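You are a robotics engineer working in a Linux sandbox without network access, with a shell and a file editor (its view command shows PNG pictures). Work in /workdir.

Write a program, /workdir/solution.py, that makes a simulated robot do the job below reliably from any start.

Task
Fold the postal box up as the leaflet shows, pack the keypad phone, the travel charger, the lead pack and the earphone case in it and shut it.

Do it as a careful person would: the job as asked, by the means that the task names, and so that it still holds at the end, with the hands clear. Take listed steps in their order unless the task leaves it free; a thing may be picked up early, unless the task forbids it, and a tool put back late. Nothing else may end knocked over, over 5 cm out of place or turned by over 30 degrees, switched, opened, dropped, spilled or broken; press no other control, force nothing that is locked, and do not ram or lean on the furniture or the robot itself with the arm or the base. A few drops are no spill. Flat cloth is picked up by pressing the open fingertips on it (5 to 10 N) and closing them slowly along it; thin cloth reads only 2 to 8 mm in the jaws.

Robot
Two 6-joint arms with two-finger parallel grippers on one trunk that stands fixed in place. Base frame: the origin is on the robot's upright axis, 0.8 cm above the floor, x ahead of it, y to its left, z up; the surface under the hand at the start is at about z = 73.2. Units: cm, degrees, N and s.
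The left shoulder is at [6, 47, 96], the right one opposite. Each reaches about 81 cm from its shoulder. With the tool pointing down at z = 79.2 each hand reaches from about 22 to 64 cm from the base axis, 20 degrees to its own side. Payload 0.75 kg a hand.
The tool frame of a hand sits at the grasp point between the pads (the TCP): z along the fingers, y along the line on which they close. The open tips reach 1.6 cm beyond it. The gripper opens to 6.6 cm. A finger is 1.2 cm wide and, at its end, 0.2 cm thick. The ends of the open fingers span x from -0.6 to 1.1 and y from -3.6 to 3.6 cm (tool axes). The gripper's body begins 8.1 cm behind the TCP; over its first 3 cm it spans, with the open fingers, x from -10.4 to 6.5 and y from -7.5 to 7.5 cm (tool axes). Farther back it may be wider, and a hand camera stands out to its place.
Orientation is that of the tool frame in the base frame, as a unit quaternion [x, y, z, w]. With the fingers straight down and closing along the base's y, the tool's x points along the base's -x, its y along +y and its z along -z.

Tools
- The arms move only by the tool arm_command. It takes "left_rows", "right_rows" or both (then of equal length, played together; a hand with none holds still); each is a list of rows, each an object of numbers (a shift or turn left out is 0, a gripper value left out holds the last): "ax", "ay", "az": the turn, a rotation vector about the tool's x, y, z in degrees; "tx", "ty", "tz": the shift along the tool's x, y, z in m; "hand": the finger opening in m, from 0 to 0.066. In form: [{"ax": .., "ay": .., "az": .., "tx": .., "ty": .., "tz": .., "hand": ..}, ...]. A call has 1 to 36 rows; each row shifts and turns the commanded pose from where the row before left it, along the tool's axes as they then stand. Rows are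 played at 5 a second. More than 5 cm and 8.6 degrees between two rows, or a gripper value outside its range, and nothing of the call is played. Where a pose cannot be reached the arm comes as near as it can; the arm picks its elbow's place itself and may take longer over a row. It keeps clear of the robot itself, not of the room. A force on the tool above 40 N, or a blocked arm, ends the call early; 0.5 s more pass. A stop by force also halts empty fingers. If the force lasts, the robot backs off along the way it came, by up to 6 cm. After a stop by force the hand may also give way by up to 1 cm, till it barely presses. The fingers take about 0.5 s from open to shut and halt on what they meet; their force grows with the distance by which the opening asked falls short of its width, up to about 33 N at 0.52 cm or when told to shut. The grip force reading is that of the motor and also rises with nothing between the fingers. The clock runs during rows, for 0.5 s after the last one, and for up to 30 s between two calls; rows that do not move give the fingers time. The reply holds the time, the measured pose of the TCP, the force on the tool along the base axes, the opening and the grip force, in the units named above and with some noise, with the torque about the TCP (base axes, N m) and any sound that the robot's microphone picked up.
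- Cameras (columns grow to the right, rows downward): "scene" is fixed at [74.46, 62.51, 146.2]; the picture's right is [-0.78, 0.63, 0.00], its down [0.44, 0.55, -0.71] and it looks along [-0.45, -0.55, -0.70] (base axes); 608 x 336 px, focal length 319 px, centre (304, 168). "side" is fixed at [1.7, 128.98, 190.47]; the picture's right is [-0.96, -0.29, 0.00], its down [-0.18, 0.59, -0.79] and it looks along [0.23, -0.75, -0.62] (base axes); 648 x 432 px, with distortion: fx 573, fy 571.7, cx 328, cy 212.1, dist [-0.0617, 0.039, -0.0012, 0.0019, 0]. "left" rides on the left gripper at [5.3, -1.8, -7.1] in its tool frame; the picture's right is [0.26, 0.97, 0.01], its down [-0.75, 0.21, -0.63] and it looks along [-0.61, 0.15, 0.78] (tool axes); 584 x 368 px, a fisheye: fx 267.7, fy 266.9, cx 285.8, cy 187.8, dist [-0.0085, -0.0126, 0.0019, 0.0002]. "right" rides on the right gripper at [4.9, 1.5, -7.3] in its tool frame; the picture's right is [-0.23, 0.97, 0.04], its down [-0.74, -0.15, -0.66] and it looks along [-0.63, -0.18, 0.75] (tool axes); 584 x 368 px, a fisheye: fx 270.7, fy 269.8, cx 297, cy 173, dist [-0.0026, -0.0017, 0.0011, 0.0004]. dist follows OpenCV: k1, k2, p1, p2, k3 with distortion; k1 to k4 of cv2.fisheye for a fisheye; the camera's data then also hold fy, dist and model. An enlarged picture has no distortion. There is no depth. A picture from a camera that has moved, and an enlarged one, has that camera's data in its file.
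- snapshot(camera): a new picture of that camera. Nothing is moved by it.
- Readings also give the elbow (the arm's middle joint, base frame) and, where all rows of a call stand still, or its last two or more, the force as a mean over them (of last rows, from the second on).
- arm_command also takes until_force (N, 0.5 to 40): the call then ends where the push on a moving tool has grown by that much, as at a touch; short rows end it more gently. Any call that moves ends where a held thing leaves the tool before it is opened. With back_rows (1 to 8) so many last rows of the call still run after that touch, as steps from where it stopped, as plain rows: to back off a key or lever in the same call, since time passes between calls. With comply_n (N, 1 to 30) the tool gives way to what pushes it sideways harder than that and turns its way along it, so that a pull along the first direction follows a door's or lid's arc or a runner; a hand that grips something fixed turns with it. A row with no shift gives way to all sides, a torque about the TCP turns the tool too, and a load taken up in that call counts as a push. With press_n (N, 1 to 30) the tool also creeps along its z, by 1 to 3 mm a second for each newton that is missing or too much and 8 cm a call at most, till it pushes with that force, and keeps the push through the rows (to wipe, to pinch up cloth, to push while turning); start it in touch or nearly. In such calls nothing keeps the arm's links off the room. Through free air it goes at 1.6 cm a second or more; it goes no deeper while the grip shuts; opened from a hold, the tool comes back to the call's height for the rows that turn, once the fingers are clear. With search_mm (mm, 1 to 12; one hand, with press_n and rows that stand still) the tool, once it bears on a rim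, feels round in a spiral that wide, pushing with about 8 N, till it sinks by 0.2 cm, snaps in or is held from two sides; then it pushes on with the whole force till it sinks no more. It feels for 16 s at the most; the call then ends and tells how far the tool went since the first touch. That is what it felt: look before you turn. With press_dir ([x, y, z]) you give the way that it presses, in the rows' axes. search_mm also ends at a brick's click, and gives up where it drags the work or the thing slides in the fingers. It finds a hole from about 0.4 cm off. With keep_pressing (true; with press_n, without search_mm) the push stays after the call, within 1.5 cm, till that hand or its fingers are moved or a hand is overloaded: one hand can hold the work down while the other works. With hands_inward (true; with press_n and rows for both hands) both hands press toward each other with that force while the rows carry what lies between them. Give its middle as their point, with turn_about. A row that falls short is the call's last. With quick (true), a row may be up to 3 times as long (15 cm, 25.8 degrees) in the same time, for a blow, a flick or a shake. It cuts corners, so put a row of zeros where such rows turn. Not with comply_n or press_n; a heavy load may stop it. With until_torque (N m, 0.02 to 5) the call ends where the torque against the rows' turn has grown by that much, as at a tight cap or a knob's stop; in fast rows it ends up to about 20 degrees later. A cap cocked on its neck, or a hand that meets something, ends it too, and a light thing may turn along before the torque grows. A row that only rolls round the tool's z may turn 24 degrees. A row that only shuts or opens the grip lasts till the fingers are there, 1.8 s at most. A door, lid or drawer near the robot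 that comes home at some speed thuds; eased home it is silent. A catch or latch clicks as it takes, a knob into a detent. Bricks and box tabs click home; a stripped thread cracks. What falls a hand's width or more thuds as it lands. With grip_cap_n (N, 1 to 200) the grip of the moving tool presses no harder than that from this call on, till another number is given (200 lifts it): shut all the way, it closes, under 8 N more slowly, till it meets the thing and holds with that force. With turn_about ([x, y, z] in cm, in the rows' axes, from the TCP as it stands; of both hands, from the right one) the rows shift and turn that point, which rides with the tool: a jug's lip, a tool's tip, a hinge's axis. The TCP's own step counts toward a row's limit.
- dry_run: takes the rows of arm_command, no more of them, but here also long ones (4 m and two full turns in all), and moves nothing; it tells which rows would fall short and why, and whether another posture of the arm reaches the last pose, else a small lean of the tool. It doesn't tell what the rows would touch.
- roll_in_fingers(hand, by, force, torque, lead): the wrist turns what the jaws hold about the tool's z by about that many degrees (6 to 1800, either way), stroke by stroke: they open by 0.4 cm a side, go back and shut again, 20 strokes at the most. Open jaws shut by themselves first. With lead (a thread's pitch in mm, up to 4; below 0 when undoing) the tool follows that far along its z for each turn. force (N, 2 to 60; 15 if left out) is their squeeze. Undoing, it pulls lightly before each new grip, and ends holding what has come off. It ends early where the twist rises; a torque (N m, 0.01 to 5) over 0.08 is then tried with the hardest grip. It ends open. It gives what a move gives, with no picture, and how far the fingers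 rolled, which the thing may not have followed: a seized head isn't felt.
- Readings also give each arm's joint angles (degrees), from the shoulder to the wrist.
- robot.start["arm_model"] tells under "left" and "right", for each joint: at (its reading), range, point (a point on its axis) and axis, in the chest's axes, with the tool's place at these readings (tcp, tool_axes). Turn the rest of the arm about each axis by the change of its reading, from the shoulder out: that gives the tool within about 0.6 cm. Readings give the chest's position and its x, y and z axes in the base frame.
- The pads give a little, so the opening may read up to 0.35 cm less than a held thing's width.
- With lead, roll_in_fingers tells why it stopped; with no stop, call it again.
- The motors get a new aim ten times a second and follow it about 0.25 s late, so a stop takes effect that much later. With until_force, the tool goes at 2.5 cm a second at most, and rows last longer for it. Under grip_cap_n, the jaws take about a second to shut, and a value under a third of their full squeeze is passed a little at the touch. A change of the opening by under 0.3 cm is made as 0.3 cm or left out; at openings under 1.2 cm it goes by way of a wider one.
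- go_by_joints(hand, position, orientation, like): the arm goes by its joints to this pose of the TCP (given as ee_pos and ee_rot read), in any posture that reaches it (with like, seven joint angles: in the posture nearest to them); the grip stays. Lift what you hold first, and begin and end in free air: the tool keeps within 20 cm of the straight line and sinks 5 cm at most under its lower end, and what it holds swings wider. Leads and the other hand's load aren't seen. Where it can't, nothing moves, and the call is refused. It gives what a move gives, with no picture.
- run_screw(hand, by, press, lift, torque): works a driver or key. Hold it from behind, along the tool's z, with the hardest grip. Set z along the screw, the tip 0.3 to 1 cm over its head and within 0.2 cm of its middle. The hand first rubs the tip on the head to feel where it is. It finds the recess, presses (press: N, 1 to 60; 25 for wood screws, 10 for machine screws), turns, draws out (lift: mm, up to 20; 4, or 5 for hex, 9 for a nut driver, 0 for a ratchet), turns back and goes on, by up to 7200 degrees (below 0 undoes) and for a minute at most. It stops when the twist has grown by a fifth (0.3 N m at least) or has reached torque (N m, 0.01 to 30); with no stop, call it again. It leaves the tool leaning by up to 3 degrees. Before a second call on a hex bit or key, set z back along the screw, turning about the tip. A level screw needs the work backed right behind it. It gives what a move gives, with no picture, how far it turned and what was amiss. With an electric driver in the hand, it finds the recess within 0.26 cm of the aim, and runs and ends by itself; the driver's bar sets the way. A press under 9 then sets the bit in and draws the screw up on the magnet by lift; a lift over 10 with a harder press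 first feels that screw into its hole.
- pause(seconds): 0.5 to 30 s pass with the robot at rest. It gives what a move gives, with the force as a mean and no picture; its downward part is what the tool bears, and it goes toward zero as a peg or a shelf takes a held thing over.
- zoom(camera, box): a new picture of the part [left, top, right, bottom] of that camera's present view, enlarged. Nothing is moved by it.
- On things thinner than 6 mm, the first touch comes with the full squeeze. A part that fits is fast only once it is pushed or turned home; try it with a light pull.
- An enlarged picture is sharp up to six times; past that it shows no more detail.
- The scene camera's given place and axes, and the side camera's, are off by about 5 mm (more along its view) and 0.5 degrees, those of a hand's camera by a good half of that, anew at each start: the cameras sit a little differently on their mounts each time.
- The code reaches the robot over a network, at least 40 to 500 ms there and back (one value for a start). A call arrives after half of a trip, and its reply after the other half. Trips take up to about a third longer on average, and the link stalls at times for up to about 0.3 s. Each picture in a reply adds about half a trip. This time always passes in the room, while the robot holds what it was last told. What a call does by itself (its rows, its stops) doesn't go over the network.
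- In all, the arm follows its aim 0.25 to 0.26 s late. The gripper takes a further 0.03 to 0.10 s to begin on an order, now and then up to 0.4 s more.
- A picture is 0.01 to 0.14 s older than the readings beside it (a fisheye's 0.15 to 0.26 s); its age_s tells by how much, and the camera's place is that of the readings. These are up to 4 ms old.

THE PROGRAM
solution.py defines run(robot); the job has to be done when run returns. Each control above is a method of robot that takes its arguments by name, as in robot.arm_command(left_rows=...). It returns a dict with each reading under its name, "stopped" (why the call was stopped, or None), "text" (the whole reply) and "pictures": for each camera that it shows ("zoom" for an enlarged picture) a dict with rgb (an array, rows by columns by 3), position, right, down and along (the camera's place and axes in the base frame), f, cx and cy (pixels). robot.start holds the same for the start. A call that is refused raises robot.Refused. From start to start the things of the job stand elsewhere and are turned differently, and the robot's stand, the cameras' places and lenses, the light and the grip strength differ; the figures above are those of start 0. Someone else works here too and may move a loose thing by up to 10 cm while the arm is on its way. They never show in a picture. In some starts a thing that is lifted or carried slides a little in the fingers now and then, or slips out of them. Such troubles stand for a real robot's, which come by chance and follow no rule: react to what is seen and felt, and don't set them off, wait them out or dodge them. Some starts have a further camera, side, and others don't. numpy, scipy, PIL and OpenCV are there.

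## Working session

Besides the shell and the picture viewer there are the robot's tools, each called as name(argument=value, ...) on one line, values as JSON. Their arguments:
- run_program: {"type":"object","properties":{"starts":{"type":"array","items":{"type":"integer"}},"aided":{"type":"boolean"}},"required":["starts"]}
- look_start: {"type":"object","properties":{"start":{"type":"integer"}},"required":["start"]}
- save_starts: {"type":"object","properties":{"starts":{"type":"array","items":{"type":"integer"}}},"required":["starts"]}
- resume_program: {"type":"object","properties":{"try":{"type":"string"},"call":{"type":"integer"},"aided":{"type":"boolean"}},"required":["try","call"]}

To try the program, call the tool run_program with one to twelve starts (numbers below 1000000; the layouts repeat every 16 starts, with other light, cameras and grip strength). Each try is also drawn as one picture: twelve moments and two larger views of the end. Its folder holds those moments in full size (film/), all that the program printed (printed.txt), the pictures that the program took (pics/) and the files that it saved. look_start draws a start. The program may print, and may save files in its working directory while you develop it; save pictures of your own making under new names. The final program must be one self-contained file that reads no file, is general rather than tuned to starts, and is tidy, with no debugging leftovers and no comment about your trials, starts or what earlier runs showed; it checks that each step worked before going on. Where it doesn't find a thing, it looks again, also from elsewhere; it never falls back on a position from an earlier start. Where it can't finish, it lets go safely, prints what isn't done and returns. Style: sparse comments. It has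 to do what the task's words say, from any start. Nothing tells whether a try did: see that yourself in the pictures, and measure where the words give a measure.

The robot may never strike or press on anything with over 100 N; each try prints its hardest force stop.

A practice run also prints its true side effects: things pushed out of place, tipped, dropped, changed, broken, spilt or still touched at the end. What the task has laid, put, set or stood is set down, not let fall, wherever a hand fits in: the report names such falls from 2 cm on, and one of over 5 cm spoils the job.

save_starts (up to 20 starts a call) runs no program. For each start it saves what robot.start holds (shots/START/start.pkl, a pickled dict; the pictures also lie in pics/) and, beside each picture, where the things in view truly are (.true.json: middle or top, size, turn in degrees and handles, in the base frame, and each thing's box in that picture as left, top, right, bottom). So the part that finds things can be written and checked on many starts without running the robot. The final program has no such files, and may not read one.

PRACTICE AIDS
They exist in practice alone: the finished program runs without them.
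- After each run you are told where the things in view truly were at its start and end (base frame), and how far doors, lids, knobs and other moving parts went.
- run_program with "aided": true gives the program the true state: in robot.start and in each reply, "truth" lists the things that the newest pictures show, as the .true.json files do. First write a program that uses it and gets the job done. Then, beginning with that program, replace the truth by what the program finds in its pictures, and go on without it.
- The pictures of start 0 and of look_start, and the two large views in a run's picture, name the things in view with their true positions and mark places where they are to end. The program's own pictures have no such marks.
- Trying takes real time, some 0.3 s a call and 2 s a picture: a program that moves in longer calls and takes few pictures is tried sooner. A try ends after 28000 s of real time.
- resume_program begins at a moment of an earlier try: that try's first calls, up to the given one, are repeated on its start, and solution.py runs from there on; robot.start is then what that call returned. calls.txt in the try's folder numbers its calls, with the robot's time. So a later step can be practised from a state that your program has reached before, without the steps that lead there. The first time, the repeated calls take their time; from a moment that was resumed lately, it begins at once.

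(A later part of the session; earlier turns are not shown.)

```bash
cd /workdir; cat src/a_base.py src/b_kin.py src/c_box.py
```

```text
import re
from collections import namedtuple
from types import SimpleNamespace

import cv2
import numpy as np
from scipy.spatial.transform import Rotation

X, Y, Z = np.eye(3)
SIDES = ('left', 'right')
DOWN = np.diag([-1.0, 1, -1])


def vec(*parts):
    return np.stack(np.broadcast_arrays(*parts), -1).astype(float)


def norm(v):
    return np.linalg.norm(v, axis=-1)


def unit(v):
    return v / norm(v)[..., None]


def rot(axis, deg):
    x, y, z = axis
    K = np.array([[0, -z, y], [z, 0, -x], [-y, x, 0]], float)
    a = np.radians(deg)[..., None, None]
    return np.eye(3) + np.sin(a) * K + (1 - np.cos(a)) * (K @ K)


def rotvec(R):
    return Rotation.from_matrix(R).as_rotvec()


def pose(R=np.eye(3), p=(0, 0, 0)):
    T = np.zeros(np.broadcast_shapes(np.shape(R)[:-2], np.shape(p)[:-1]) + (4, 4))
    T[..., :3, :3], T[..., :3, 3], T[..., 3, 3] = R, p, 1
    return T


def shift(x=0, y=0, z=0):
    return pose(p=vec(x, y, z))


def turn(axis, deg):
    return pose(rot(axis, deg))


def twist(v):
    return pose(Rotation.from_rotvec(np.array(v[..., 3:6])).as_matrix(), v[..., :3])


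def inv(T):
    R = T[..., :3, :3].swapaxes(-1, -2)
    return pose(R, -(R @ T[..., :3, 3:])[..., 0])


def apply(T, pts):
    pts = np.asarray(pts, float)
    return pts @ T[..., :3, :3].swapaxes(-1, -2) + (T[..., None, :3, 3] if pts.ndim > 1 else T[..., :3, 3])


def blend(A, B, t):
    part = cv2.Rodrigues(t * rotvec(A[:3, :3].T @ B[:3, :3]))[0]
    return pose(A[:3, :3] @ part, A[:3, 3] + t * (B[:3, 3] - A[:3, 3]))


def gap(A, B):
    return norm(B[:3, 3] - A[:3, 3]), np.degrees(norm(rotvec(A[:3, :3].T @ B[:3, :3])))


def heading(T):
    return np.degrees(np.arctan2(T[..., 1, 0], T[..., 0, 0]))


def wrap(deg, period=360):
    return (deg + period / 2) % period - period / 2


def sin(deg):
    return np.sin(np.radians(deg))


def cos(deg):
    return np.cos(np.radians(deg))


def short_of(value, least):
    return np.maximum(least - value, 0)


def block(xs, ys, zs):
    return np.array([(x, y, z) for x in xs for y in ys for z in zs], float)


def rectangle(x0, x1, y0, y1):
    return np.array([(x0, y0), (x1, y0), (x1, y1), (x0, y1)], float)


def prism(outline, low, high):
    """A convex solid as its bounding planes, from an anticlockwise outline."""
    along = np.roll(outline, -1, 0) - outline
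    out = unit(vec(along[:, 1], -along[:, 0], 0))
    planes = [[*n, -n[:2] @ p] for n, p in zip(out, outline)] + [[0, 0, 1, -high], [0, 0, -1, low]]
    return np.array(planes + planes[-1:] * (10 - len(planes)))


def distance(solids, pts):
    if not len(solids):
        return np.full(pts.shape[:-1], 99.0)
    planes = np.asarray(solids, np.float32).swapaxes(0, 1)
    flat = np.ones((4, pts[..., 0].size), np.float32)
    flat[:3] = pts.reshape(-1, 3).T
    return (planes.reshape(-1, 4) @ flat).reshape(10, len(solids), -1).max(0).min(0).reshape(pts.shape[:-1])


def blocked(solids, eye, rays, far):
    """Whether rays from a point run into a solid within their lengths."""
    planes = np.asarray(solids, np.float32).swapaxes(0, 1)
    rate = planes[..., :3] @ rays.T.astype(np.float32) + np.float32(1e-9)
    at = -(planes @ np.float32([*eye, 1]))[..., None] / rate
    return (np.where(rate < 0, at, 0).max(0) < np.where(rate > 0, at, far).min(0).clip(None, far)).any(0)


class Failed(Exception):
    pass


class View:
    """A picture with its camera's lens and pose."""

    def __init__(self, pic):
        self.rgb = np.ascontiguousarray(pic['rgb'])
        self.h, self.w = self.rgb.shape[:2]
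        axes = np.array([pic['right'], pic['down'], pic['along']], float).T
        self.T = pose(Rotation.from_matrix(axes).as_matrix(), pic['position'])
        self.f = np.array([pic['f'], pic.get('fy', pic['f'])], float)
        self.c = np.array([pic['cx'], pic['cy']], float) - 0.5
        self.model = pic.get('model')
        self.dist = np.array(pic.get('dist', np.zeros(5)), float)

    def pixels(self, pts, T=None):
        q = apply(inv(self.T if T is None else T), pts)
        k = self.dist
        if self.model == 'fisheye':
            r = np.hypot(q[..., 0], q[..., 1]) + 1e-9
            a = np.minimum(np.arctan2(r, q[..., 2]), 1.6)
            s = a * a
            m = q[..., :2] * (a * (1 + s * (k[0] + s * (k[1] + s * (k[2] + s * k[3])))) / r)[..., None]
        else:
            m = q[..., :2] / np.maximum(q[..., 2:], 1e-3)
            x, y = np.clip(m[..., 0], -1.2, 1.2), np.clip(m[..., 1], -1.2, 1.2)
            s = x * x + y * y
            m = m * (1 + s * (k[0] + s * (k[1] + s * k[4])))[..., None] + np.stack(
                [2 * k[2] * x * y + k[3] * (s + 2 * x * x), k[2] * (s + 2 * y * y) + 2 * k[3] * x * y], -1)
        return m * self.f + self.c

    def rays(self, px, T=None):
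        m = (np.asarray(px, float) - self.c) / self.f
        k = self.dist
        if self.model == 'fisheye':
            r = np.linalg.norm(m, axis=-1) + 1e-9
            a = r.copy()
            for _ in range(8):
                s = np.minimum(a * a, 2.5)
                a = r / (1 + s * (k[0] + s * (k[1] + s * (k[2] + s * k[3]))))
            d = np.concatenate([m * (np.sin(a) / r)[..., None], np.cos(a)[..., None]], -1)
        else:
            m = cv2.undistortPoints(m.reshape(-1, 1, 2), np.eye(3), k).reshape(m.shape)
            d = np.concatenate([m, np.ones_like(m[..., :1])], -1)
            d /= np.linalg.norm(d, axis=-1, keepdims=True)
        return d @ (self.T if T is None else T)[:3, :3].T

    def on_plane(self, px, z):
        d = self.rays(px)
        return self.T[:3, 3] + d * ((z - self.T[2, 3]) / d[..., 2:])

    def inside(self, px, margin=2):
        return ((px >= margin) & (px <= np.array([self.w, self.h]) - 1 - margin)).all(-1)


def sample(image, px):
    grid = np.float32(px).reshape(len(px), -1, 2)
    return cv2.remap(image, grid, None, cv2.INTER_LINEAR).reshape(px.shape[:-1] + image.shape[2:])

class Kinematics:
    """Six joints with a spherical wrist, built from the robot's own model."""

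    def __init__(self, start, side):
        m = start['arm_model'][side]
        used = [i for i, r in enumerate(m['range']) if r[1] > r[0]]
        chest = pose(np.array(start['chest axes'], float).T, start['chest position'])
        self.used = used
        self.limits = np.array(m['range'], float)[used]
        self.axis = np.array([unit(chest[:3, :3] @ m['axis'][i]) for i in used])
        self.point = apply(chest, np.array(m['point'])[used])
        self.tool = chest @ pose(Rotation.from_matrix(np.array(m['tool_axes']).T).as_matrix(), m['tcp'])
        self.tool, self.axis, self.point = self.chain(-np.array(m['at'])[used])
        self.shoulder = self.point[1]
        self.wrist = apply(inv(self.tool), self.point[4])

    def chain(self, q):
        R, t = np.eye(3), np.zeros(np.shape(q)[:-1] + (3,))
        axes, points = [], []
        for i, (a, p) in enumerate(zip(self.axis, self.point)):
            points.append(R @ p + t)
            R = R @ rot(a, q[..., i])
            axes.append(R @ a)
            t = points[-1] - R @ p
        return pose(R, t) @ self.tool, np.stack(axes, -2), np.stack(points, -2)

    def forward(self, q):
        return self.chain(q)[0]

    def jacobian(self, q):
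        T, axes, points = self.chain(q)
        return np.concatenate([np.cross(axes, T[..., None, :3, 3] - points), axes], -1)

    def inverse(self, T):
        """Joint angles for poses; beyond reach the elbow's angle turns negative."""
        d = apply(T, self.wrist) - self.shoulder
        upper, fore = self.point[2] - self.point[1], self.point[4] - self.point[2]
        a, b, c = norm(upper), norm(fore), norm(d)
        rise = np.arcsin(d[..., 2] / c)
        over = np.maximum(c - a - b, 0) / a
        up = rise + np.arccos(np.clip((a * a + c * c - b * b) / (2 * a * c), -1, 1)) - over
        down = rise - np.arccos(np.clip((b * b + c * c - a * a) / (2 * b * c), -1, 1)) + over
        q = np.zeros(np.shape(c) + (6,))
        q[..., 0] = np.degrees(np.arctan2(d[..., 1], d[..., 0])) * np.sign(self.axis[0, 2])
        q[..., 1] = np.degrees(np.arctan2(upper[2], upper[0]) - up)
        q[..., 2] = np.degrees(np.arctan2(fore[2], fore[0]) - down) - q[..., 1]
        frame = self.tool[:3, :3].T @ np.array([np.cross(self.axis[4], self.axis[3]), self.axis[4], self.axis[3]]).T
        W = frame.T @ (inv(self.forward(q)) @ T)[..., :3, :3] @ frame
        sign = np.sign(self.axis[5] @ self.axis[3])
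        q[..., 3:] = np.degrees(vec(np.arctan2(W[..., 1, 2], W[..., 0, 2]), np.arccos(np.clip(W[..., 2, 2], -1, 1)),
                                    sign * np.arctan2(W[..., 2, 1], -W[..., 2, 0])))
        return q

# The blank's die cut, flat: x across it, y from the front wall to the lid, z up from the card's middle.
HALF = 0.14
SIDE_X, WALL_Y, EAR_Y, RIM_Y, INNER_Y, WING_X, FLAP_Y = 11.14, 8.67, 8.32, 13.55, 14.25, 10.69, 29.86


def mirrored(points):
    return points + [(-x, y) for x, y in points[::-1]]


def die_cut():
    """Panels by name: parent, a point of the crease, the way the panel extends from it, outline."""
    cut = {
        'base': (None, (0, 0), Y, mirrored([(SIDE_X, -WALL_Y), (SIDE_X, WALL_Y)])),
        'front': ('base', (0, -WALL_Y), -Y, mirrored([(11.3, -RIM_Y), (11.3, -WALL_Y)])),
        'rim': ('front', (0, -RIM_Y), -Y, mirrored([(10.9, -INNER_Y), (10.9, -RIM_Y)])),
        'inner': ('rim', (0, -INNER_Y), -Y, mirrored([(10.57, -18.77), (10.9, -INNER_Y)])),
        'back': ('base', (0, WALL_Y), Y, mirrored([(SIDE_X, WALL_Y), (SIDE_X, RIM_Y)])),
        'lid': ('back', (0, RIM_Y), Y, mirrored([(WING_X, RIM_Y), (WING_X, FLAP_Y)])),
        'flap': ('lid', (0, FLAP_Y), Y, mirrored([(10.28, FLAP_Y), (9.04, 34.06)])),
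    }
    for s, tag in ((1, '+'), (-1, '-')):
        half = {
            'side': ('base', (s * SIDE_X, 0), s * X,
                     [(SIDE_X, -EAR_Y), (16.05, -EAR_Y), (16.05, EAR_Y), (SIDE_X, EAR_Y)]),
            'front ear': ('side' + tag, (0, -EAR_Y), -Y,
                          [(11.48, -14.16), (14.86, -14.16), (15.88, -12.14), (15.88, -EAR_Y), (11.48, -EAR_Y)]),
            'back ear': ('side' + tag, (0, EAR_Y), Y,
                         [(11.48, EAR_Y), (15.88, EAR_Y), (15.88, 12.14), (14.86, 14.14), (11.48, 14.14)]),
            'wing': ('lid', (s * WING_X, 0), s * X,
                     [(WING_X, 14.3), (11.5, 14.6), (12.4, 15.1), (13.2, 15.95), (14.1, 17.4), (14.82, 18.86),
                      (14.82, 27.77), (WING_X, 29.33)]),
        }
        for name, (parent, crease, way, outline) in half.items():
            cut[name + tag] = (parent, crease, way, [(s * x, y) for x, y in outline][::s])
    return {name: (parent, np.array([*crease, 0.0]), way, np.array(outline))
            for name, (parent, crease, way, outline) in cut.items()}


PANELS = die_cut()


def panel_poses(angles):
    poses = {}
    for name, (parent, crease, way, _) in PANELS.items():
        R = rot((way[1], -way[0], 0), angles[name])
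        poses[name] = poses.get(parent, np.eye(4)) @ pose(R, crease - R @ crease)
    return poses


def stacked(poses):
    return np.stack(np.broadcast_arrays(*poses.values()), -3)


def outside_by(outline, pts):
    """How far points lie outside a convex anticlockwise outline (below zero: inside)."""
    along = np.roll(outline, -1, 0) - outline
    out = np.c_[along[:, 1], -along[:, 0]] / np.linalg.norm(along, axis=1)[:, None]
    return (pts[..., :2] @ out.T - (out * outline).sum(1)).max(-1)


def edge_samples(step=0.6):
    """Points on the panels' edges: panel, place, direction, and whether the dark flutes show there."""
    rows = []
    for index, (_, _, _, outline) in enumerate(PANELS.values()):
        for a, b in zip(outline, np.roll(outline, -1, 0)):
            way, count = unit(vec(*(b - a), 0)), int(round(norm(b - a) / step))
            for t in (np.arange(count) + 0.5) / count:
                p = vec(*(a + t * (b - a)), 0)
                cut = min(outside_by(panel[3], p + 0.05 * np.cross(way, Z)) for panel in PANELS.values()) > 0
                rows.append((index, p, way, cut and abs(way[1]) > 0.7))
    return SimpleNamespace(**dict(zip(('panel', 'point', 'way', 'fluted'), map(np.array, zip(*rows)))))


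def face_samples():
    grid = block(np.arange(-15.5, 16), np.arange(-18.5, 34), [0])[::3]
    inside = np.array([outside_by(panel[3], grid) < 0 for panel in PANELS.values()])
    return SimpleNamespace(panel=inside.argmax(0)[inside.any(0)], point=grid[inside.any(0)])


def carried(frames, points):
    return (frames[..., :3, :3] @ points[..., None])[..., 0] + frames[..., :3, 3]


EDGES, FACES = edge_samples(), face_samples()
SLABS = {name: prism(panel[3], -HALF, HALF) for name, panel in PANELS.items()}
LENGTH = {name: float(((outline - crease[:2]) @ way[:2]).max()) for name, (_, crease, way, outline) in PANELS.items()}
WIDTH = {name: float(np.ptp(outline @ np.cross(way, Z)[:2])) for name, (_, _, way, outline) in PANELS.items()}


class Box:
    """Where the box lies and how far each crease is folded."""

    def __init__(self, place):
        self.place = place
        self.angles = dict.fromkeys(PANELS, 0.0)

    def panels(self, bent=None):
        return panel_poses({**self.angles, **(bent or {})})

    def crease(self, name, bent=None):
        """A crease's frame: x along it from its middle, y where the flat panel points, z to its inside."""
        parent, point, way, outline = PANELS[name]
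        along = np.cross(way, Z)
        span = (outline - point[:2]) @ along[:2]
        return self.panels(bent)[parent] @ pose(np.array([along, way, Z]).T, point + along * (span.max() + span.min()) / 2)

    def solids(self, bent=None, lift=np.eye(4)):
        poses = self.panels(bent)
        return [slab @ inv(lift @ poses[name]) for name, slab in SLABS.items()]

    def corners(self, bent=None):
        poses = self.panels(bent)
        return np.vstack([apply(poses[name], vec(*PANELS[name][3].T, 0)) for name in SLABS])
```

```bash
cd /workdir; cat src/d_arm.py src/e_rig.py
```

```text
TIP_Z, WIDE = 1.65, 6.6
FINGER_CUTS = np.array([(TIP_Z, -0.22, 0.78, 0.0, 0.17), (-3.0, -2.0, 1.85, 0.48, 2.25), (-4.8, -2.7, 2.8, 0.66, 2.7),
                        (-7.2, -2.0, 2.0, 0.75, 2.75)])


def finger_points():
    rows = []
    for z in (TIP_Z, 0.9, 0.1, -0.9, -1.9, -3.0, -4.0, -4.8, -6.0, -7.2):
        x0, x1, y0, y1 = (np.interp(-z, -FINGER_CUTS[:, 0], column) for column in FINGER_CUTS.T[1:])
        rows.append(block((x0, x1), (y0, y1), [z]))
    return np.vstack(rows)


FINGER = finger_points()
HOUSINGS = [block((-1.85, 1.85), np.linspace(-7.5, 7.5, 7), (-7.2, -10)),
            block((-11, -8, -5, -2), (-2.7, 0, 2.7), (-9.5, -14)),
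            block((3.5, 6.5), (-3.3, 0, 3.3), (-7, -9.5)),
            block((-3.5, 3.5), (-3.5, 3.5), (-11, -14, -17, -20, -23))]
HAND_BALLS = np.array([(0, y, -8.6, 2.3) for y in (-6, -3, 0, 3, 6)] + [(-8.3, 0, -11.8, 3.7), (-4, 0, -11.8, 3.5),
                      (4.7, 0, -8.3, 3.0), (0, 0, -12, 4.2), (0, 0, -16, 4.2)])
FINGER_BALLS = np.array([(0.3, 0.3, 0.9, 0.9), (0.1, 0.9, -1.3, 1.6), (0, 1.6, -4.5, 2.6)])


def fingers(opening):
    one = FINGER + (0, opening / 2, 0)
    return [one, one * (1, -1, 1)]


def wrench(force, lever=np.zeros(3)):
    return np.concatenate(np.broadcast_arrays(force, np.cross(lever, force)), -1)


class Arm:
    """One arm: maps between its readings and the true tool pose, and makes up for its soft joints."""

    FRICTION = np.array([0.25, 0.58, 0.3, 0.15, 0.08, 0.33])
    STIFFNESS = np.array([43, 265, 227, 10, 37, 10.4]) * 100
    MOST_GIVE = 5.8
    SPREAD = np.repeat((0.4, 0.006, 0.7, 2.0, 0.35, 0.005), 3)
    EASY = np.array([(-40, 115), (-45, 62), (34, 150), (-120, 120), (16, 112), (-163, 163)], float)

    def __init__(self, start, side):
        self.side, self.sign = side, 1 if side == 'left' else -1
        self.kin = Kinematics(start, side)
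        self.errors, self.gains = np.zeros(18), np.ones(3)
        self.read(start)
        self.camera = inv(self.reading) @ View(start['pictures'][side]).T
        self.asked = self.opening
        self.engaged, self.load = False, None
        self.restart()

    def read(self, reply):
        self.reading = pose(Rotation.from_quat(reply[self.side + '_ee_rot']).as_matrix(), reply[self.side + '_ee_pos'])
        self.q = self.kin.inverse(self.reading)
        self.opening = reply[self.side + '_grip_width']
        self.grip = reply[self.side + '_finger_force']
        self.force = np.array(reply.get(self.side + '_mean force', reply[self.side + '_force']))

    def restart(self):
        self.command, self.aim = self.reading, self.q
        self.push = self.way = self.strain = self.bias = np.zeros(6)

    def mount(self, errors=None):
        errors = self.errors if errors is None else errors
        return pose(p=self.kin.shoulder) @ twist(errors) @ pose(p=-self.kin.shoulder)

    def true_pose(self, q, errors=None):
        errors = self.errors if errors is None else errors
        return self.mount(errors) @ self.kin.forward(q + errors[..., 6:12])

    def camera_pose(self, q, errors=None):
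        errors = self.errors if errors is None else errors
        return self.true_pose(q, errors) @ self.camera @ twist(errors[..., 12:])

    def joints(self, T):
        return self.kin.inverse(inv(self.mount()) @ T) - self.errors[6:12]

    @property
    def pose(self):
        return self.true_pose(self.q)

    @property
    def goal(self):
        return self.true_pose(self.aim)

    def awkward(self, q):
        return 0.15 * (short_of(q, self.EASY[:, 0]) + short_of(self.EASY[:, 1], q)).sum(-1)

    def balls(self, q, opening):
        T, _, joints = self.kin.chain(q + self.errors[6:12])
        one = FINGER_BALLS + (0, opening / 2, 0, 0)
        hand = np.vstack([one, one * (1, -1, 1, 1), HAND_BALLS])
        t = np.linspace(0, 1, 7)[:, None]
        links = [joints[..., a:a + 1, :] * (1 - t) + joints[..., b:b + 1, :] * t for a, b in ((4, 2), (2, 1))]
        centres = np.concatenate([apply(T, hand[:, :3])] + links, -2)
        return apply(self.mount(), centres), np.r_[hand[:, 3], [4.0] * 7, [5.5] * 7]

    def give(self, q, push):
        """How far the joints, and the tool with them, yield under a push."""
        J = self.kin.jacobian(q)
        strain = (J * push[..., None, :]).sum(-1) / self.STIFFNESS
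        return np.degrees(strain), norm((J[..., :3] * strain[..., None]).sum(-2))

    def order(self, q, push, opening):
        """The pose to command so that the joints come to q against their friction and a push."""
        strain, far = self.give(q, push)
        strain = strain * self.MOST_GIVE / max(far, self.MOST_GIVE)
        self.way = np.clip(self.way + (q - self.aim) / 0.08 + (strain - self.strain) / 0.4, -1, 1)
        self.aim, self.push, self.strain = q, push, strain
        if opening is not None:
            self.asked = opening = min(max(float(opening), 0.0), WIDE)
        low, high = self.kin.limits.T
        return self.kin.forward(np.clip(q + strain + self.way * self.FRICTION + self.bias, low + 0.7, high - 0.7)), opening

    def divided(self, orders):
        here, pieces = self.command, []
        for there, opening in orders:
            far, wide = gap(here, there)
            count = int(max(far / 4.6, wide / 8.2)) + 1
            pieces += [(blend(here, there, i / count), None) for i in range(1, count)] + [(there, opening)]
            here = there
        return pieces

    def rows(self, orders, count):
        rows = []
        for there, opening in orders[:count]:
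            step, self.command = inv(self.command) @ there, there
            values = [*step[:3, 3] / 100, *np.degrees(rotvec(step[:3, :3]))] + ([] if opening is None else [round(opening / 100, 5)])
            rows.append(dict(zip(('tx', 'ty', 'tz', 'ax', 'ay', 'az', 'hand'), map(float, values))))
        return rows + [{'tx': 0.0}] * (count - len(rows))


PLATFORM = prism(rectangle(-40, 17, -90, 90), 77.5, 83.3)


class Rig:
    """Both arms, what stands around them, and the moves that they can make."""

    def __init__(self, robot):
        self.robot = robot
        self.arms = [Arm(robot.start, side) for side in SIDES]
        self.reply = robot.start
        self.random = np.random.default_rng(1)
        self.box = None
        self.table = 74.0
        self.top = rectangle(30, 60, -50, 50)
        self.fixtures = []
        self.items = {}
        self.heard = ''

    def other(self, arm):
        return self.arms[1 - self.arms.index(arm)]

    def send(self, tracks, rest=0, **options):
        """Plays each arm's list of (joints, push, opening)."""
        orders = {arm: [arm.order(*step) for step in track + track[-1:] * rest] for arm, track in tracks.items()}
        while any(orders.values()):
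            orders = {arm: arm.divided(order) for arm, order in orders.items()}
            count = min(max(map(len, orders.values())), 36)
            self.reply = self.robot.arm_command(**{arm.side + '_rows': arm.rows(order, count) for arm, order in orders.items()},
                                                **options)
            lines, stop = self.reply['text'].split('\n'), self.reply['stopped']
            self.heard += ''.join(line for line in lines if 'click' in line)
            for arm in self.arms:
                arm.read(self.reply)
            if stop and 'left the tool' in stop and not any(arm.load for arm in self.arms):
                # A wall that folds away from a finger counts as lost, too.
                count = int(re.search(r'\d+|$', stop)[0] or count)
                for arm in self.arms:
                    orders[arm], arm.command = orders.get(arm, [])[count:] or [(arm.command, arm.asked)], arm.reading
                continue
            trouble = stop or ''.join(line for line in lines if 'short by' in line)
            if trouble:
                for arm in self.arms if stop else orders:
                    arm.restart()
                raise Failed('a move ended early: ' + trouble)
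            orders = {arm: order[count:] for arm, order in orders.items()}

    def track(self, arm, poses, push=None, opening=None, step=1.5, angle=5.0):
        """Straight pieces through the poses; push and opening are one value or one for each pose."""
        poses = np.reshape(poses, (-1, 4, 4))
        pushes = np.broadcast_to(arm.push if push is None else push, (len(poses), 6))
        openings = np.broadcast_to(opening, len(poses))
        here, load, track = arm.goal, arm.push, []
        for there, new, width in zip(poses, pushes, openings):
            far, wide = gap(here, there)
            count = int(max(far / step, wide / angle, np.abs(arm.give(arm.aim, new - load)[0]).max() / 1.5)) + 1
            for t in np.arange(1, count + 1) / count:
                track.append((arm.joints(blend(here, there, t)), load + t * (new - load), width))
            here, load = there, new
        return track

    def move(self, arm, poses, push=None, opening=None, step=1.5, angle=5.0, **options):
        self.send({arm: self.track(arm, poses, push, opening, step, angle)}, **options)

    def jaws(self, arm, opening, rest=1, **options):
        self.send({arm: [(arm.aim, arm.push, opening)]}, rest, **options)

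    def settle(self, arm, within=0.12, tries=2):
        for _ in range(tries):
            far, wide = gap(arm.pose, arm.goal)
            if far < within and wide < 4 * within:
                break
            arm.bias = arm.bias + 0.8 * np.clip(arm.aim - arm.q, -1.5, 1.5)
            self.send({arm: [(arm.aim, arm.push, None)]})

    def things(self, but=None):
        return [item.solid for item in self.items.values() if item is not but]

    def hand_cost(self, arm, T, opening, panels, frame=np.eye(4), room=-0.15, but=None):
        """How far a hand's pose is from easy reach and free room; the fingers may come within room."""
        q = arm.joints(T)
        shape = np.vstack(fingers(opening) + HOUSINGS)
        margin = np.clip(room + 0.2 * (-0.5 - shape[:, 2]), room, max(room, 1.0))
        pts = apply(T, shape)
        low = pts[..., 2].reshape(-1, len(shape)).min(0) < self.table + 13
        cost = arm.awkward(q) + short_of(pts[..., 2] - self.table, margin).max(-1)
        cost += short_of(distance([PLATFORM], pts[..., low, :]), 1.8).max(-1, initial=0)
        cost += short_of(distance(self.things(but), pts[..., low, :]), 0.6).max(-1, initial=0)
        cost += short_of(distance(self.fixtures, pts), 1.8).max(-1)
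        cost += 2 * short_of(distance(panels, apply(inv(frame) @ T, shape)), margin).max(-1)
        return cost, q

    @staticmethod
    def crowding(first, second):
        apart = norm(first[0][..., :, None, :] - second[0][..., None, :, :]) - first[1][:, None] - second[1]
        return short_of(apart, 2.0).max((-1, -2))

    def search(self, cost_of, ranges, rounds=22, size=48):
        """The cheapest values by differential evolution; a range is (low, liked, high) or a pair of choices."""
        low, liked, high = (np.array([r[i] for r in ranges.values()], float) for i in (0, -2, -1))
        free = np.array([len(r) == 3 for r in ranges.values()])
        draw = self.random

        def rated(batch):
            batch = np.where(free, np.clip(batch, low, high), np.where(abs(batch - low) < abs(batch - high), low, high))
            fault = cost_of(SimpleNamespace(**dict(zip(ranges, batch.T))))
            return np.c_[fault + 0.5 * (free * ((batch - liked) / (high - low)) ** 2).sum(1), fault, batch]

        anywhere = draw.uniform(low, high, (4 * size, len(low)))
        kept = rated(np.where(free, liked + (anywhere - liked) * draw.uniform(0.2, 1, (4 * size, 1)), anywhere))
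        kept = kept[np.argsort(kept[:, 0])[:size]]
        for _ in range(rounds):
            own = kept[:, 2:]
            good, first, second = (own[draw.integers(0, count, size)] for count in (size // 6, size, size))
            mixed = own + draw.uniform(0.4, 0.9, (size, 1)) * (good - own + first - second)
            tried = rated(np.where(draw.random(own.shape) < 0.8, mixed, own))
            kept = np.where(tried[:, :1] < kept[:, :1], tried, kept)
            kept = kept[np.argsort(kept[:, 0])]
        return SimpleNamespace(**dict(zip(ranges, kept[0, 2:])), fault=kept[0, 1], score=kept[0, 0])

    def route_cost(self, arm, corners, opening, but):
        t = np.linspace(0, 1, 13)[1:, None]
        q = np.concatenate([a[..., None, :] * (1 - t) + b[..., None, :] * t for a, b in zip(corners, corners[1:])], -2)
        panels = self.box.solids(None, self.box.place) if self.box else []
        other = self.other(arm)
        cost = self.hand_cost(arm, arm.true_pose(q), opening, panels, room=1.5, but=but)[0] - arm.awkward(q)
        cost = cost + self.crowding(arm.balls(q, opening), other.balls(other.aim, other.opening))
        return cost.sum(-1)

    def route(self, arm, goal, opening, but):
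        fault = self.route_cost(arm, [arm.aim, goal], opening, but)
        if fault < 0.05:
            return [goal], 0
        T = arm.true_pose(arm.aim + self.random.uniform(0, 1, (40, 1)) * (goal - arm.aim))
        via = arm.joints(pose(p=self.random.uniform((-10, -12, 0), (8, 12, 18), (40, 3))) @ T)
        faults = self.route_cost(arm, np.broadcast_arrays(arm.aim, via, goal), opening, but) + 100 * arm.awkward(via)
        best = np.argmin(faults + 0.002 * (norm(via - arm.aim) + norm(via - goal)))
        return ([via[best], goal], faults[best]) if faults[best] < fault else ([goal], fault)

    def travel(self, arm, T, opening=None, but=None, pace=1.0, rest=0):
        """Goes through free air to a pose."""
        goal, width = arm.joints(T), arm.opening if opening is None else opening
        corners, fault = self.route(arm, goal, width, but)
        other = self.other(arm)
        if fault > 0.05 and not other.engaged and gap(other.goal, self.home(other))[0] > 2 and gap(T, self.home(arm))[0] > 2:
            self.park(other)
            corners, fault = self.route(arm, goal, width, but)
        track = []
        for a, b in zip([arm.aim] + corners, corners):
            poses = arm.kin.forward(np.linspace(a, b, 9))
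            far, wide = np.max([gap(A, B) for A, B in zip(poses, poses[1:])], 0) * 8
            count = int(max(far / 4.0, wide / 7.5, np.abs(b - a).max() / 10) / pace) + 2
            steps = np.minimum(np.minimum(np.arange(count), np.arange(count)[::-1]) + 1, 2)
            track += [(a + (b - a) * t, np.zeros(6), opening) for t in np.cumsum(steps) / steps.sum()]
        self.send({arm: track}, rest)

    def home(self, arm):
        return pose(rot(Z, -30 * arm.sign) @ DOWN, (32, 36 * arm.sign, 95))

    def park(self, arm):
        self.travel(arm, self.home(arm), WIDE, rest=1)
```

```bash
cd /workdir; cat src/f_sight.py src/h_watch.py src/h_x_survey.py src/h_plan.py
```

```text
CARD_TINT = np.array([1.19, 1.0, 0.7])


class Stand:
    """A camera that is fixed in the room."""

    SPREAD = np.array([0.5, 0.5, 1.0, 0.009, 0.009, 0.009])

    def __init__(self, start, side):
        self.side, self.view = side, View(start['pictures'][side])
        self.errors, self.gains = np.zeros(6), np.ones(3)

    def camera_pose(self, q, errors):
        return self.view.T @ twist(errors)


class Sight(View):
    """A picture, with where the arms were in it."""

    def __init__(self, pic, camera, arms):
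        super().__init__(pic)
        self.camera, self.q = camera, None
        self.open = np.zeros((self.h, self.w), np.float32)
        self.open[3:-3, 3:-3] = 1
        balls = [np.c_[arm.balls(arm.q, arm.opening)][-13 * (arm is camera):] for arm in arms]
        self.balls = np.vstack(balls) + (0, 0, 0, 0.6)
        if camera in arms:
            self.q = camera.kin.inverse(self.T @ inv(camera.camera))
            cv2.circle(self.open, (self.w // 2, self.h // 2), int(0.485 * self.w) + 100, 0, 200)
            for finger in fingers(camera.opening):
                outline = cv2.convexHull(np.int32(self.pixels(finger, camera.camera @ twist(camera.errors[12:]))))
                cv2.fillConvexPoly(self.open, outline, 0)
                cv2.polylines(self.open, [outline], True, 0, 24)
        self.develop()

    def develop(self):
        self.T = self.camera.camera_pose(self.q, self.camera.errors)
        self.colour = cv2.GaussianBlur(np.float32(self.rgb * self.camera.gains), (0, 0), 0.7)
        red, green, blue = cv2.split(cv2.GaussianBlur(self.colour, (0, 0), 1.0))
        self.card = np.clip(20 * (red - blue) / (red + green + blue + 30) - 1.1, 0, 1) * (red < 1.7 * green) * (red > green)
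        self.tone = self.colour[..., 0] - 0.5 * self.colour[..., 2]
        self.pale = np.float32(self.colour.min(2) > 20 + 1.7 * np.percentile(green[self.open > 0], 15)) * (1 - self.card)

    def softened(self, mask, size, at):
        return cv2.GaussianBlur(mask * self.open, (0, 0), size * self.f[0] / norm(self.T[:3, 3] - at))

    def sees(self, pts, solids):
        eye = self.T[:3, 3]
        rays, far = unit(pts - eye), norm(pts - eye)
        centres = self.balls[:, :3] - eye
        along = np.clip(rays @ centres.T, 0, far[:, None])
        behind_arm = (norm(centres) ** 2 - along * (2 * rays @ centres.T - along) < self.balls[:, 3] ** 2).any(1)
        return (sample(self.open, self.pixels(pts)) > 0.99) & ~behind_arm & ~blocked(solids, eye, rays, far - 0.45)

    def edges(self, box, others, reach, bent=None, chosen=slice(None)):
        """Seeks the card's outline and its dark cut edges within reach of where they should be."""
        index = np.arange(len(EDGES.panel))[chosen]
        frames, eye = (box.place @ stacked(box.panels(bent)))[EDGES.panel[index]], self.T[:3, 3]
        pts, normal, fluted = carried(frames, EDGES.point[index]), frames[:, :3, 2], EDGES.fluted[index]
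        way = carried(frames, EDGES.point[index] + EDGES.way[index]) - pts
        ray, out = unit(pts - eye), np.cross(way, normal)
        across = unit(np.cross(way, ray))
        face, band = -(ray * normal).sum(1), -(ray * out).sum(1)
        across *= np.where((across * out).sum(1) < 0, -1, 1)[:, None]
        lift = HALF * np.sign(face) * np.where(band < 0, 1, fluted - 1.0)
        scale, slabs = self.f[0] / norm(pts - eye), box.solids(bent, box.place)
        beyond = pts + across * np.maximum(0.45, 3.5 / scale)[:, None]
        outline = ~blocked(slabs, eye, unit(beyond - eye), 999)
        width = 2 * HALF * abs((across * normal).sum(1)) * scale * (band > 0)
        due = (outline | fluted & (width > 0.8)) & self.sees(pts + normal * HALF * np.sign(face)[:, None], slabs + others)
        if not due.any():
            return None
        index, lift, pts, normal, way, across, scale, outline, width = (
            a[due] for a in (index, lift, pts, normal, way, across, scale, outline, width))
        pts = pts + normal * lift[:, None]
        px = self.pixels(pts)
        tangent, outward = self.pixels(pts + 0.2 * way) - px, unit(self.pixels(pts + 0.1 * across) - px)[:, None]
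        steps = np.linspace(-1, 1, 31)
        span = np.maximum(reach * scale, 2.5)[:, None, None] * outward
        line, side = px[:, None] + span * steps[:, None], (1.5 + width / 2)[:, None, None] * outward
        inner, middle, outer = (sum(sample(self.tone, line + k * side + t * tangent[:, None]) for t in (-1, 0, 1)) for k in (-1, 0, 1))
        within, without = (sample(self.card, line + k * (side + 2 * outward)) for k in (-1, 1))
        strength = np.where(outline[:, None], abs(inner - outer), 2 * (np.minimum(inner, outer) - middle)) / (inner.max(1)[:, None] + 30)
        rows, peaks = np.arange(len(px)), (strength >= np.roll(strength, 1, 1)) & (strength > np.roll(strength, -1, 1))
        merit = strength * peaks * within * np.where(outline[:, None], 1 - without, without) * (1 - 0.5 * steps ** 2)
        best = merit[:, 1:-1].argmax(1) + 1
        before, top, after = (strength[rows, best + k] for k in (-1, 0, 1))
        step = steps[best] + np.clip((after - before) / np.maximum(2 * top - before - after, 1e-6), -1, 1) / 30
        spot = px + span[:, 0] * step[:, None]
        plane = unit(np.cross(self.rays(spot, np.eye(4)), self.rays(spot + unit(tangent), np.eye(4))))
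        return SimpleNamespace(sight=self, panel=EDGES.panel[index], point=EDGES.point[index] + lift[:, None] * Z, plane=plane,
                               found=merit[rows, best] > 0.14, blur=np.hypot(0.6 / scale, 0.03 + reach / 8), px=px, spot=spot)


class Watcher(Planner):
    """Finds the box in the pictures and keeps track of it."""

    JITTER = np.repeat((0.04, 0.0008), 3)

    def __init__(self, robot):
        super().__init__(robot)
        self.stands = [Stand(robot.start, name) for name in robot.start['pictures'] if name not in SIDES]

    def snap(self, camera):
        return Sight(self.robot.snapshot(camera=camera.side)['pictures'][camera.side], camera, self.arms)

    def enlarge(self, stand, pts):
        view = stand.view
        px = view.pixels(pts, stand.camera_pose(None, stand.errors))
        low = np.clip(px.min(0) - 10, 0, (view.w - 60, view.h - 40))
        high = np.clip(px.max(0) + 10, low + (60, 40), (view.w, view.h))
        reply = self.robot.zoom(camera=stand.side, box=[int(v) for v in (*low, *high)])
        return Sight(reply['pictures']['zoom'], stand, self.arms)

    def matches(self, sights, reach, *more):
        others = [PLATFORM] + self.fixtures + self.things()
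        return [match for match in (sight.edges(self.box, others, reach, *more) for sight in sights) if match]

    def guesses(self, sights, far, yaws):
        """For each range of turns, the place where the box covers the most card."""
        start, pts = self.box.place, carried(stacked(self.box.panels())[FACES.panel], FACES.point)
        masks, middle = [sight.softened(sight.card, 0.6, start[:3, 3]) for sight in sights], shift(*pts.mean(0)[:2])

        def place(p):
            return shift(p.dx, p.dy) @ start @ middle @ turn(Z, p.yaw) @ inv(middle)

        def cost(p):
            return -100 * sum(sample(mask, sight.pixels(apply(place(p), pts))).mean(1) for sight, mask in zip(sights, masks))

        return [place(self.search(cost, dict(dx=(-far, 0, far), dy=(-far, 0, far), yaw=yaw), 18, 30)) for yaw in yaws]

    def fit(self, sights, spreads, reaches):
        """Adjusts the box's place, creases and cameras, each within its spread, till the edges lie on those seen."""
        box = self.box
        spreads = {**spreads, **dict.fromkeys(sights, self.JITTER)}
        state = {'place': np.r_[box.place[:3, 3], heading(box.place)], **box.angles, **dict.fromkeys(sights, np.zeros(6)),
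                 **{camera: camera.errors for camera in self.arms + self.stands}}
        ends = np.cumsum([np.size(spread) for spread in spreads.values()])
        slots = {key: np.arange(end - np.size(spread), end).reshape(np.shape(spread)) for (key, spread), end in zip(spreads.items(), ends)}
        x = np.zeros(ends[-1])
        for camera in set(self.arms + self.stands) & set(spreads):
            x[slots[camera]], state[camera] = camera.errors / spreads[camera], 0

        def value(key, x):
            return state[key] + x[..., slots[key]] * spreads[key] if key in slots else state[key]

        def place(x):
            return pose(rot(Z, value('place', x)[..., 3]), value('place', x)[..., :3])

        def misses(match, x):
            sight = match.sight
            eye = sight.camera.camera_pose(sight.q, value(sight.camera, x)) @ twist(value(sight, x))
            frames = (inv(eye) @ place(x))[..., None, :, :] @ stacked(panel_poses({name: value(name, x) for name in PANELS}))
            return (carried(frames[:, match.panel], match.point) * match.plane).sum(-1) * match.found / match.blur

        for reach in reaches:
            parts = []
            for match in self.matches(sights, reach):
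                used = np.hstack([slots[key] for key in ('place', *PANELS, match.sight, match.sight.camera) if key in slots])
                miss = misses(match, np.vstack([x, x + 0.002 * np.eye(len(x))[used]]))
                parts.append((used, x[used], miss[0], (miss[1:] - miss[0]) / 0.002))
            for loose in (4, 2, 1, 1):
                known, pull = np.eye(len(x)), x.copy()
                for used, then, miss, slope in parts:
                    miss = miss + (x[used] - then) @ slope
                    weighted = slope * 0.3 / (1 + (miss / loose / 2) ** 2) ** 2
                    known[np.ix_(used, used)] += weighted @ slope.T
                    pull[used] += weighted @ miss
                x = x - np.linalg.solve(known, pull)
            box.place = place(x)
            box.angles = {name: float(value(name, x)) for name in PANELS}
            for sight in sights:
                sight.camera.errors = value(sight.camera, x)
                sight.T = sight.camera.camera_pose(sight.q, sight.camera.errors) @ twist(value(sight, x))
        doubt = np.sqrt(np.diag(np.linalg.inv(known)))
        return {key: doubt[slot] * spreads[key] for key, slot in slots.items()}

    def agreement(self, sights):
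        found = np.concatenate([np.zeros(10)] + [match.found for match in self.matches(sights, 0.25)])
        return found.mean()


TENT_WIDTH, TENT_DEPTH, TENT_HEIGHT = 42.4, 19.3, 26.5


class Surveyor(Watcher):
    """Gets to know the table, and uses the flat blank as a target for measuring the arms' and cameras' errors."""

    def balance(self, sights, pts, tint, ranks):
        """Takes the colour cast out of each camera by the darker or the brighter of these points."""
        for camera in {sight.camera for sight in sights}:
            seen = np.vstack([sample(sight.rgb, sight.pixels(pts))[sight.sees(pts, [PLATFORM])]
                              for sight in sights if sight.camera is camera])
            if len(seen) > 40:
                low, high = np.percentile(seen.sum(1), ranks)
                gains = tint / (np.median(seen[(seen.sum(1) >= low) & (seen.sum(1) <= high)], 0) + 1)
                camera.gains = gains / gains.mean()
        for sight in sights:
            sight.develop()

    def calibrate(self, sights, reaches):
        self.fit(sights, {'place': np.array([5, 5, 2, 10]), **{sight.camera: sight.camera.SPREAD for sight in sights}}, reaches)
        self.table = self.box.place[2, 3] - HALF
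        return self.agreement(sights)

    def find_blank(self, sights):
        def attempt(place):
            self.box.place = place
            for sight in sights:
                sight.camera.errors = 0 * sight.camera.SPREAD
            self.balance(sights, apply(place, FACES.point), CARD_TINT, (40, 85))
            return self.calibrate(sights, (4, 4, 3, 2, 1.5, 1, 0.6, 0.4))

        self.box = Box(shift(42, 0, self.table))
        self.balance(sights, block(np.arange(28, 62, 2), np.arange(-48, 49, 2), [self.table]), np.array([0.97, 1, 1.03]), (10, 40))
        return attempt(max(self.guesses(sights, 25, [(yaw - 50, yaw, yaw + 50) for yaw in range(0, 360, 90)]), key=attempt))

    def find_leaflet(self, sights):
        """The leaflet is a white tent that stands on the dark mat."""
        across = np.linspace(-0.48, 0.48, 15) * TENT_WIDTH
        face = np.array([(t * TENT_DEPTH / 2, y, t * TENT_HEIGHT) for t in (0.03, 0.1, 0.3, 0.6) for y in across])
        around = np.vstack([block((-1, -3), across, [0]), block((0, 2, 4), np.r_[across[[0, -1]] * 1.1, across[[0, -1]] * 1.2], [0])])
        masks = [sight.softened(2 * sight.pale + sight.card - 1, 0.7, (60, 0, self.table)) for sight in sights]

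        def place(p):
            return shift(p.x, p.y, self.table) @ turn(Z, p.yaw)

        def cost(p):
            return sum(sign * sample(mask, sight.pixels(apply(place(p), pts))).sum(1)
                       for sight, mask in zip(sights, masks) for sign, pts in ((-1, face), (1.5, around)))

        foot = place(min((self.search(cost, dict(x=(45, 62, 85), y=(-30, 0, 30), yaw=(-40, 0, 40))) for _ in range(3)), key=lambda p: p.score))
        self.fixtures = [prism(rectangle(inset, TENT_DEPTH - inset, -TENT_WIDTH / 2, TENT_WIDTH / 2), -1, top * TENT_HEIGHT) @ inv(foot)
                         for inset, top in ((0, 0.3), (2.9, 0.63), (6, 1))]
        self.foot = foot

    def viewpoints(self, arm, target, near, far, count=600):
        """Free poses, as joint angles, from which the hand's camera has the target just beyond the fingers."""
        draw = self.random.uniform
        R = rot(Z, draw(-180, 180, count)) @ rot(X, 52 * draw(0, 1, count) ** 0.7) @ rot(Z, draw(-180, 180, count)) @ DOWN
        T = pose(R, target + draw(-3, 3, (count, 3)) * (1, 1, 0)) @ shift(z=-draw(near, far, count)) @ turn(X, -12) @ inv(arm.camera)
        cost, q = self.hand_cost(arm, T, WIDE, self.box.solids(None, self.box.place), room=4)
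        other, balls = self.other(arm), arm.balls(q, WIDE)
        cost += self.crowding(balls, other.balls(other.aim, other.opening)) + short_of(-T[:, 2, 2], 0.45)
        cost += short_of(distance(self.fixtures + [PLATFORM], balls[0][:, :-7]) - balls[1][:-7], 3).max(1)
        return q[cost == 0]

    def look_from(self, arm, q):
        self.travel(arm, arm.true_pose(q), WIDE, rest=2)
        return self.snap(arm)

    def tour(self, arm, count=12):
        """Pictures of the blank with the joints in as many different positions as may be."""
        options = self.viewpoints(arm, apply(self.box.place, 7.5 * Y) + 8 * arm.sign * Y, 24, 36, 1500)
        chosen, sights = [arm.aim], []
        for _ in range(count):
            chosen.append(options[norm((options[:, None] - chosen) / options.std(0)).min(1).argmax()])
        while len(chosen) > 1:
            chosen = sorted(chosen[1:], key=lambda q: gap(arm.goal, arm.true_pose(q))[1] + np.abs(q - arm.aim).max())
            sights.append(self.look_from(arm, chosen[0]))
        self.park(arm)
        return sights


class Planner(Rig):
    """Chooses the hands' stances for a move, and the place where the box has to lie for it."""

    def move_cost(self, move, worker, p, place):
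        holder, cost, last = self.other(worker), 0, None
        for stage in move.stages(p):
            panels = self.box.solids(stage.bent, stage.lift)
            more, q = self.hand_cost(worker, place @ stage.pose, stage.opening, panels, place)
            more += 0.15 * short_of(4.5, worker.give(q, wrench(place[..., :3, :3] @ stage.push))[1])
            balls = worker.balls(q, stage.opening)
            more += short_of(distance(panels, apply(inv(place), balls[0][..., -14:, :])), 5.5).max(-1)
            more += short_of(distance(self.fixtures + [PLATFORM], apply(place @ stage.lift, self.box.corners(stage.bent))), 1.0).max(-1)
            if move.hold:
                held, held_q = self.hand_cost(holder, place @ move.hold.pose(p), 0, panels, place)
                more += 0.01 * short_of(15, abs(np.cross((stage.pose - move.hold.pose(p))[..., :3, 3], stage.push)[..., 2]))
                more += held + 0.5 * self.crowding(balls, holder.balls(held_q, 0))
            cost, last = np.maximum(cost, more) + 0.1 * more + (0 if last is None else 0.1 * short_of(100, np.abs(q - last).max(-1))), q
        return cost

    def place_cost(self, place):
        feet = apply(place, block((-SIDE_X, SIDE_X), (-RIM_Y, FLAP_Y), [0]))
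        return short_of(-outside_by(self.top, feet), 2.0).max(-1)

    def stance(self, move):
        options = []
        for arm in self.arms:
            best = self.search(lambda p: self.move_cost(move, arm, p, self.box.place),
                               {**move.ranges, **(move.hold.ranges if move.hold else {})})
            best.arm = arm
            options.append(best)
        return min(options, key=lambda best: best.score)

    def place_for(self, move):
        here = self.box.place

        def place(p):
            return shift(p.dx, p.dy) @ here @ shift(y=8) @ turn(Z, p.yaw) @ shift(y=-8)

        ranges = dict(dx=(-20, 0, 20), dy=(-35, 0, 35), yaw=(-70, 0, 70), **move.ranges, **(move.hold.ranges if move.hold else {}))
        options = [self.search(lambda p: self.move_cost(move, arm, p, place(p)) + self.place_cost(place(p)), ranges, 30)
                   for arm in self.arms]
        best = min(options, key=lambda best: best.score)
        return place(best), best
```

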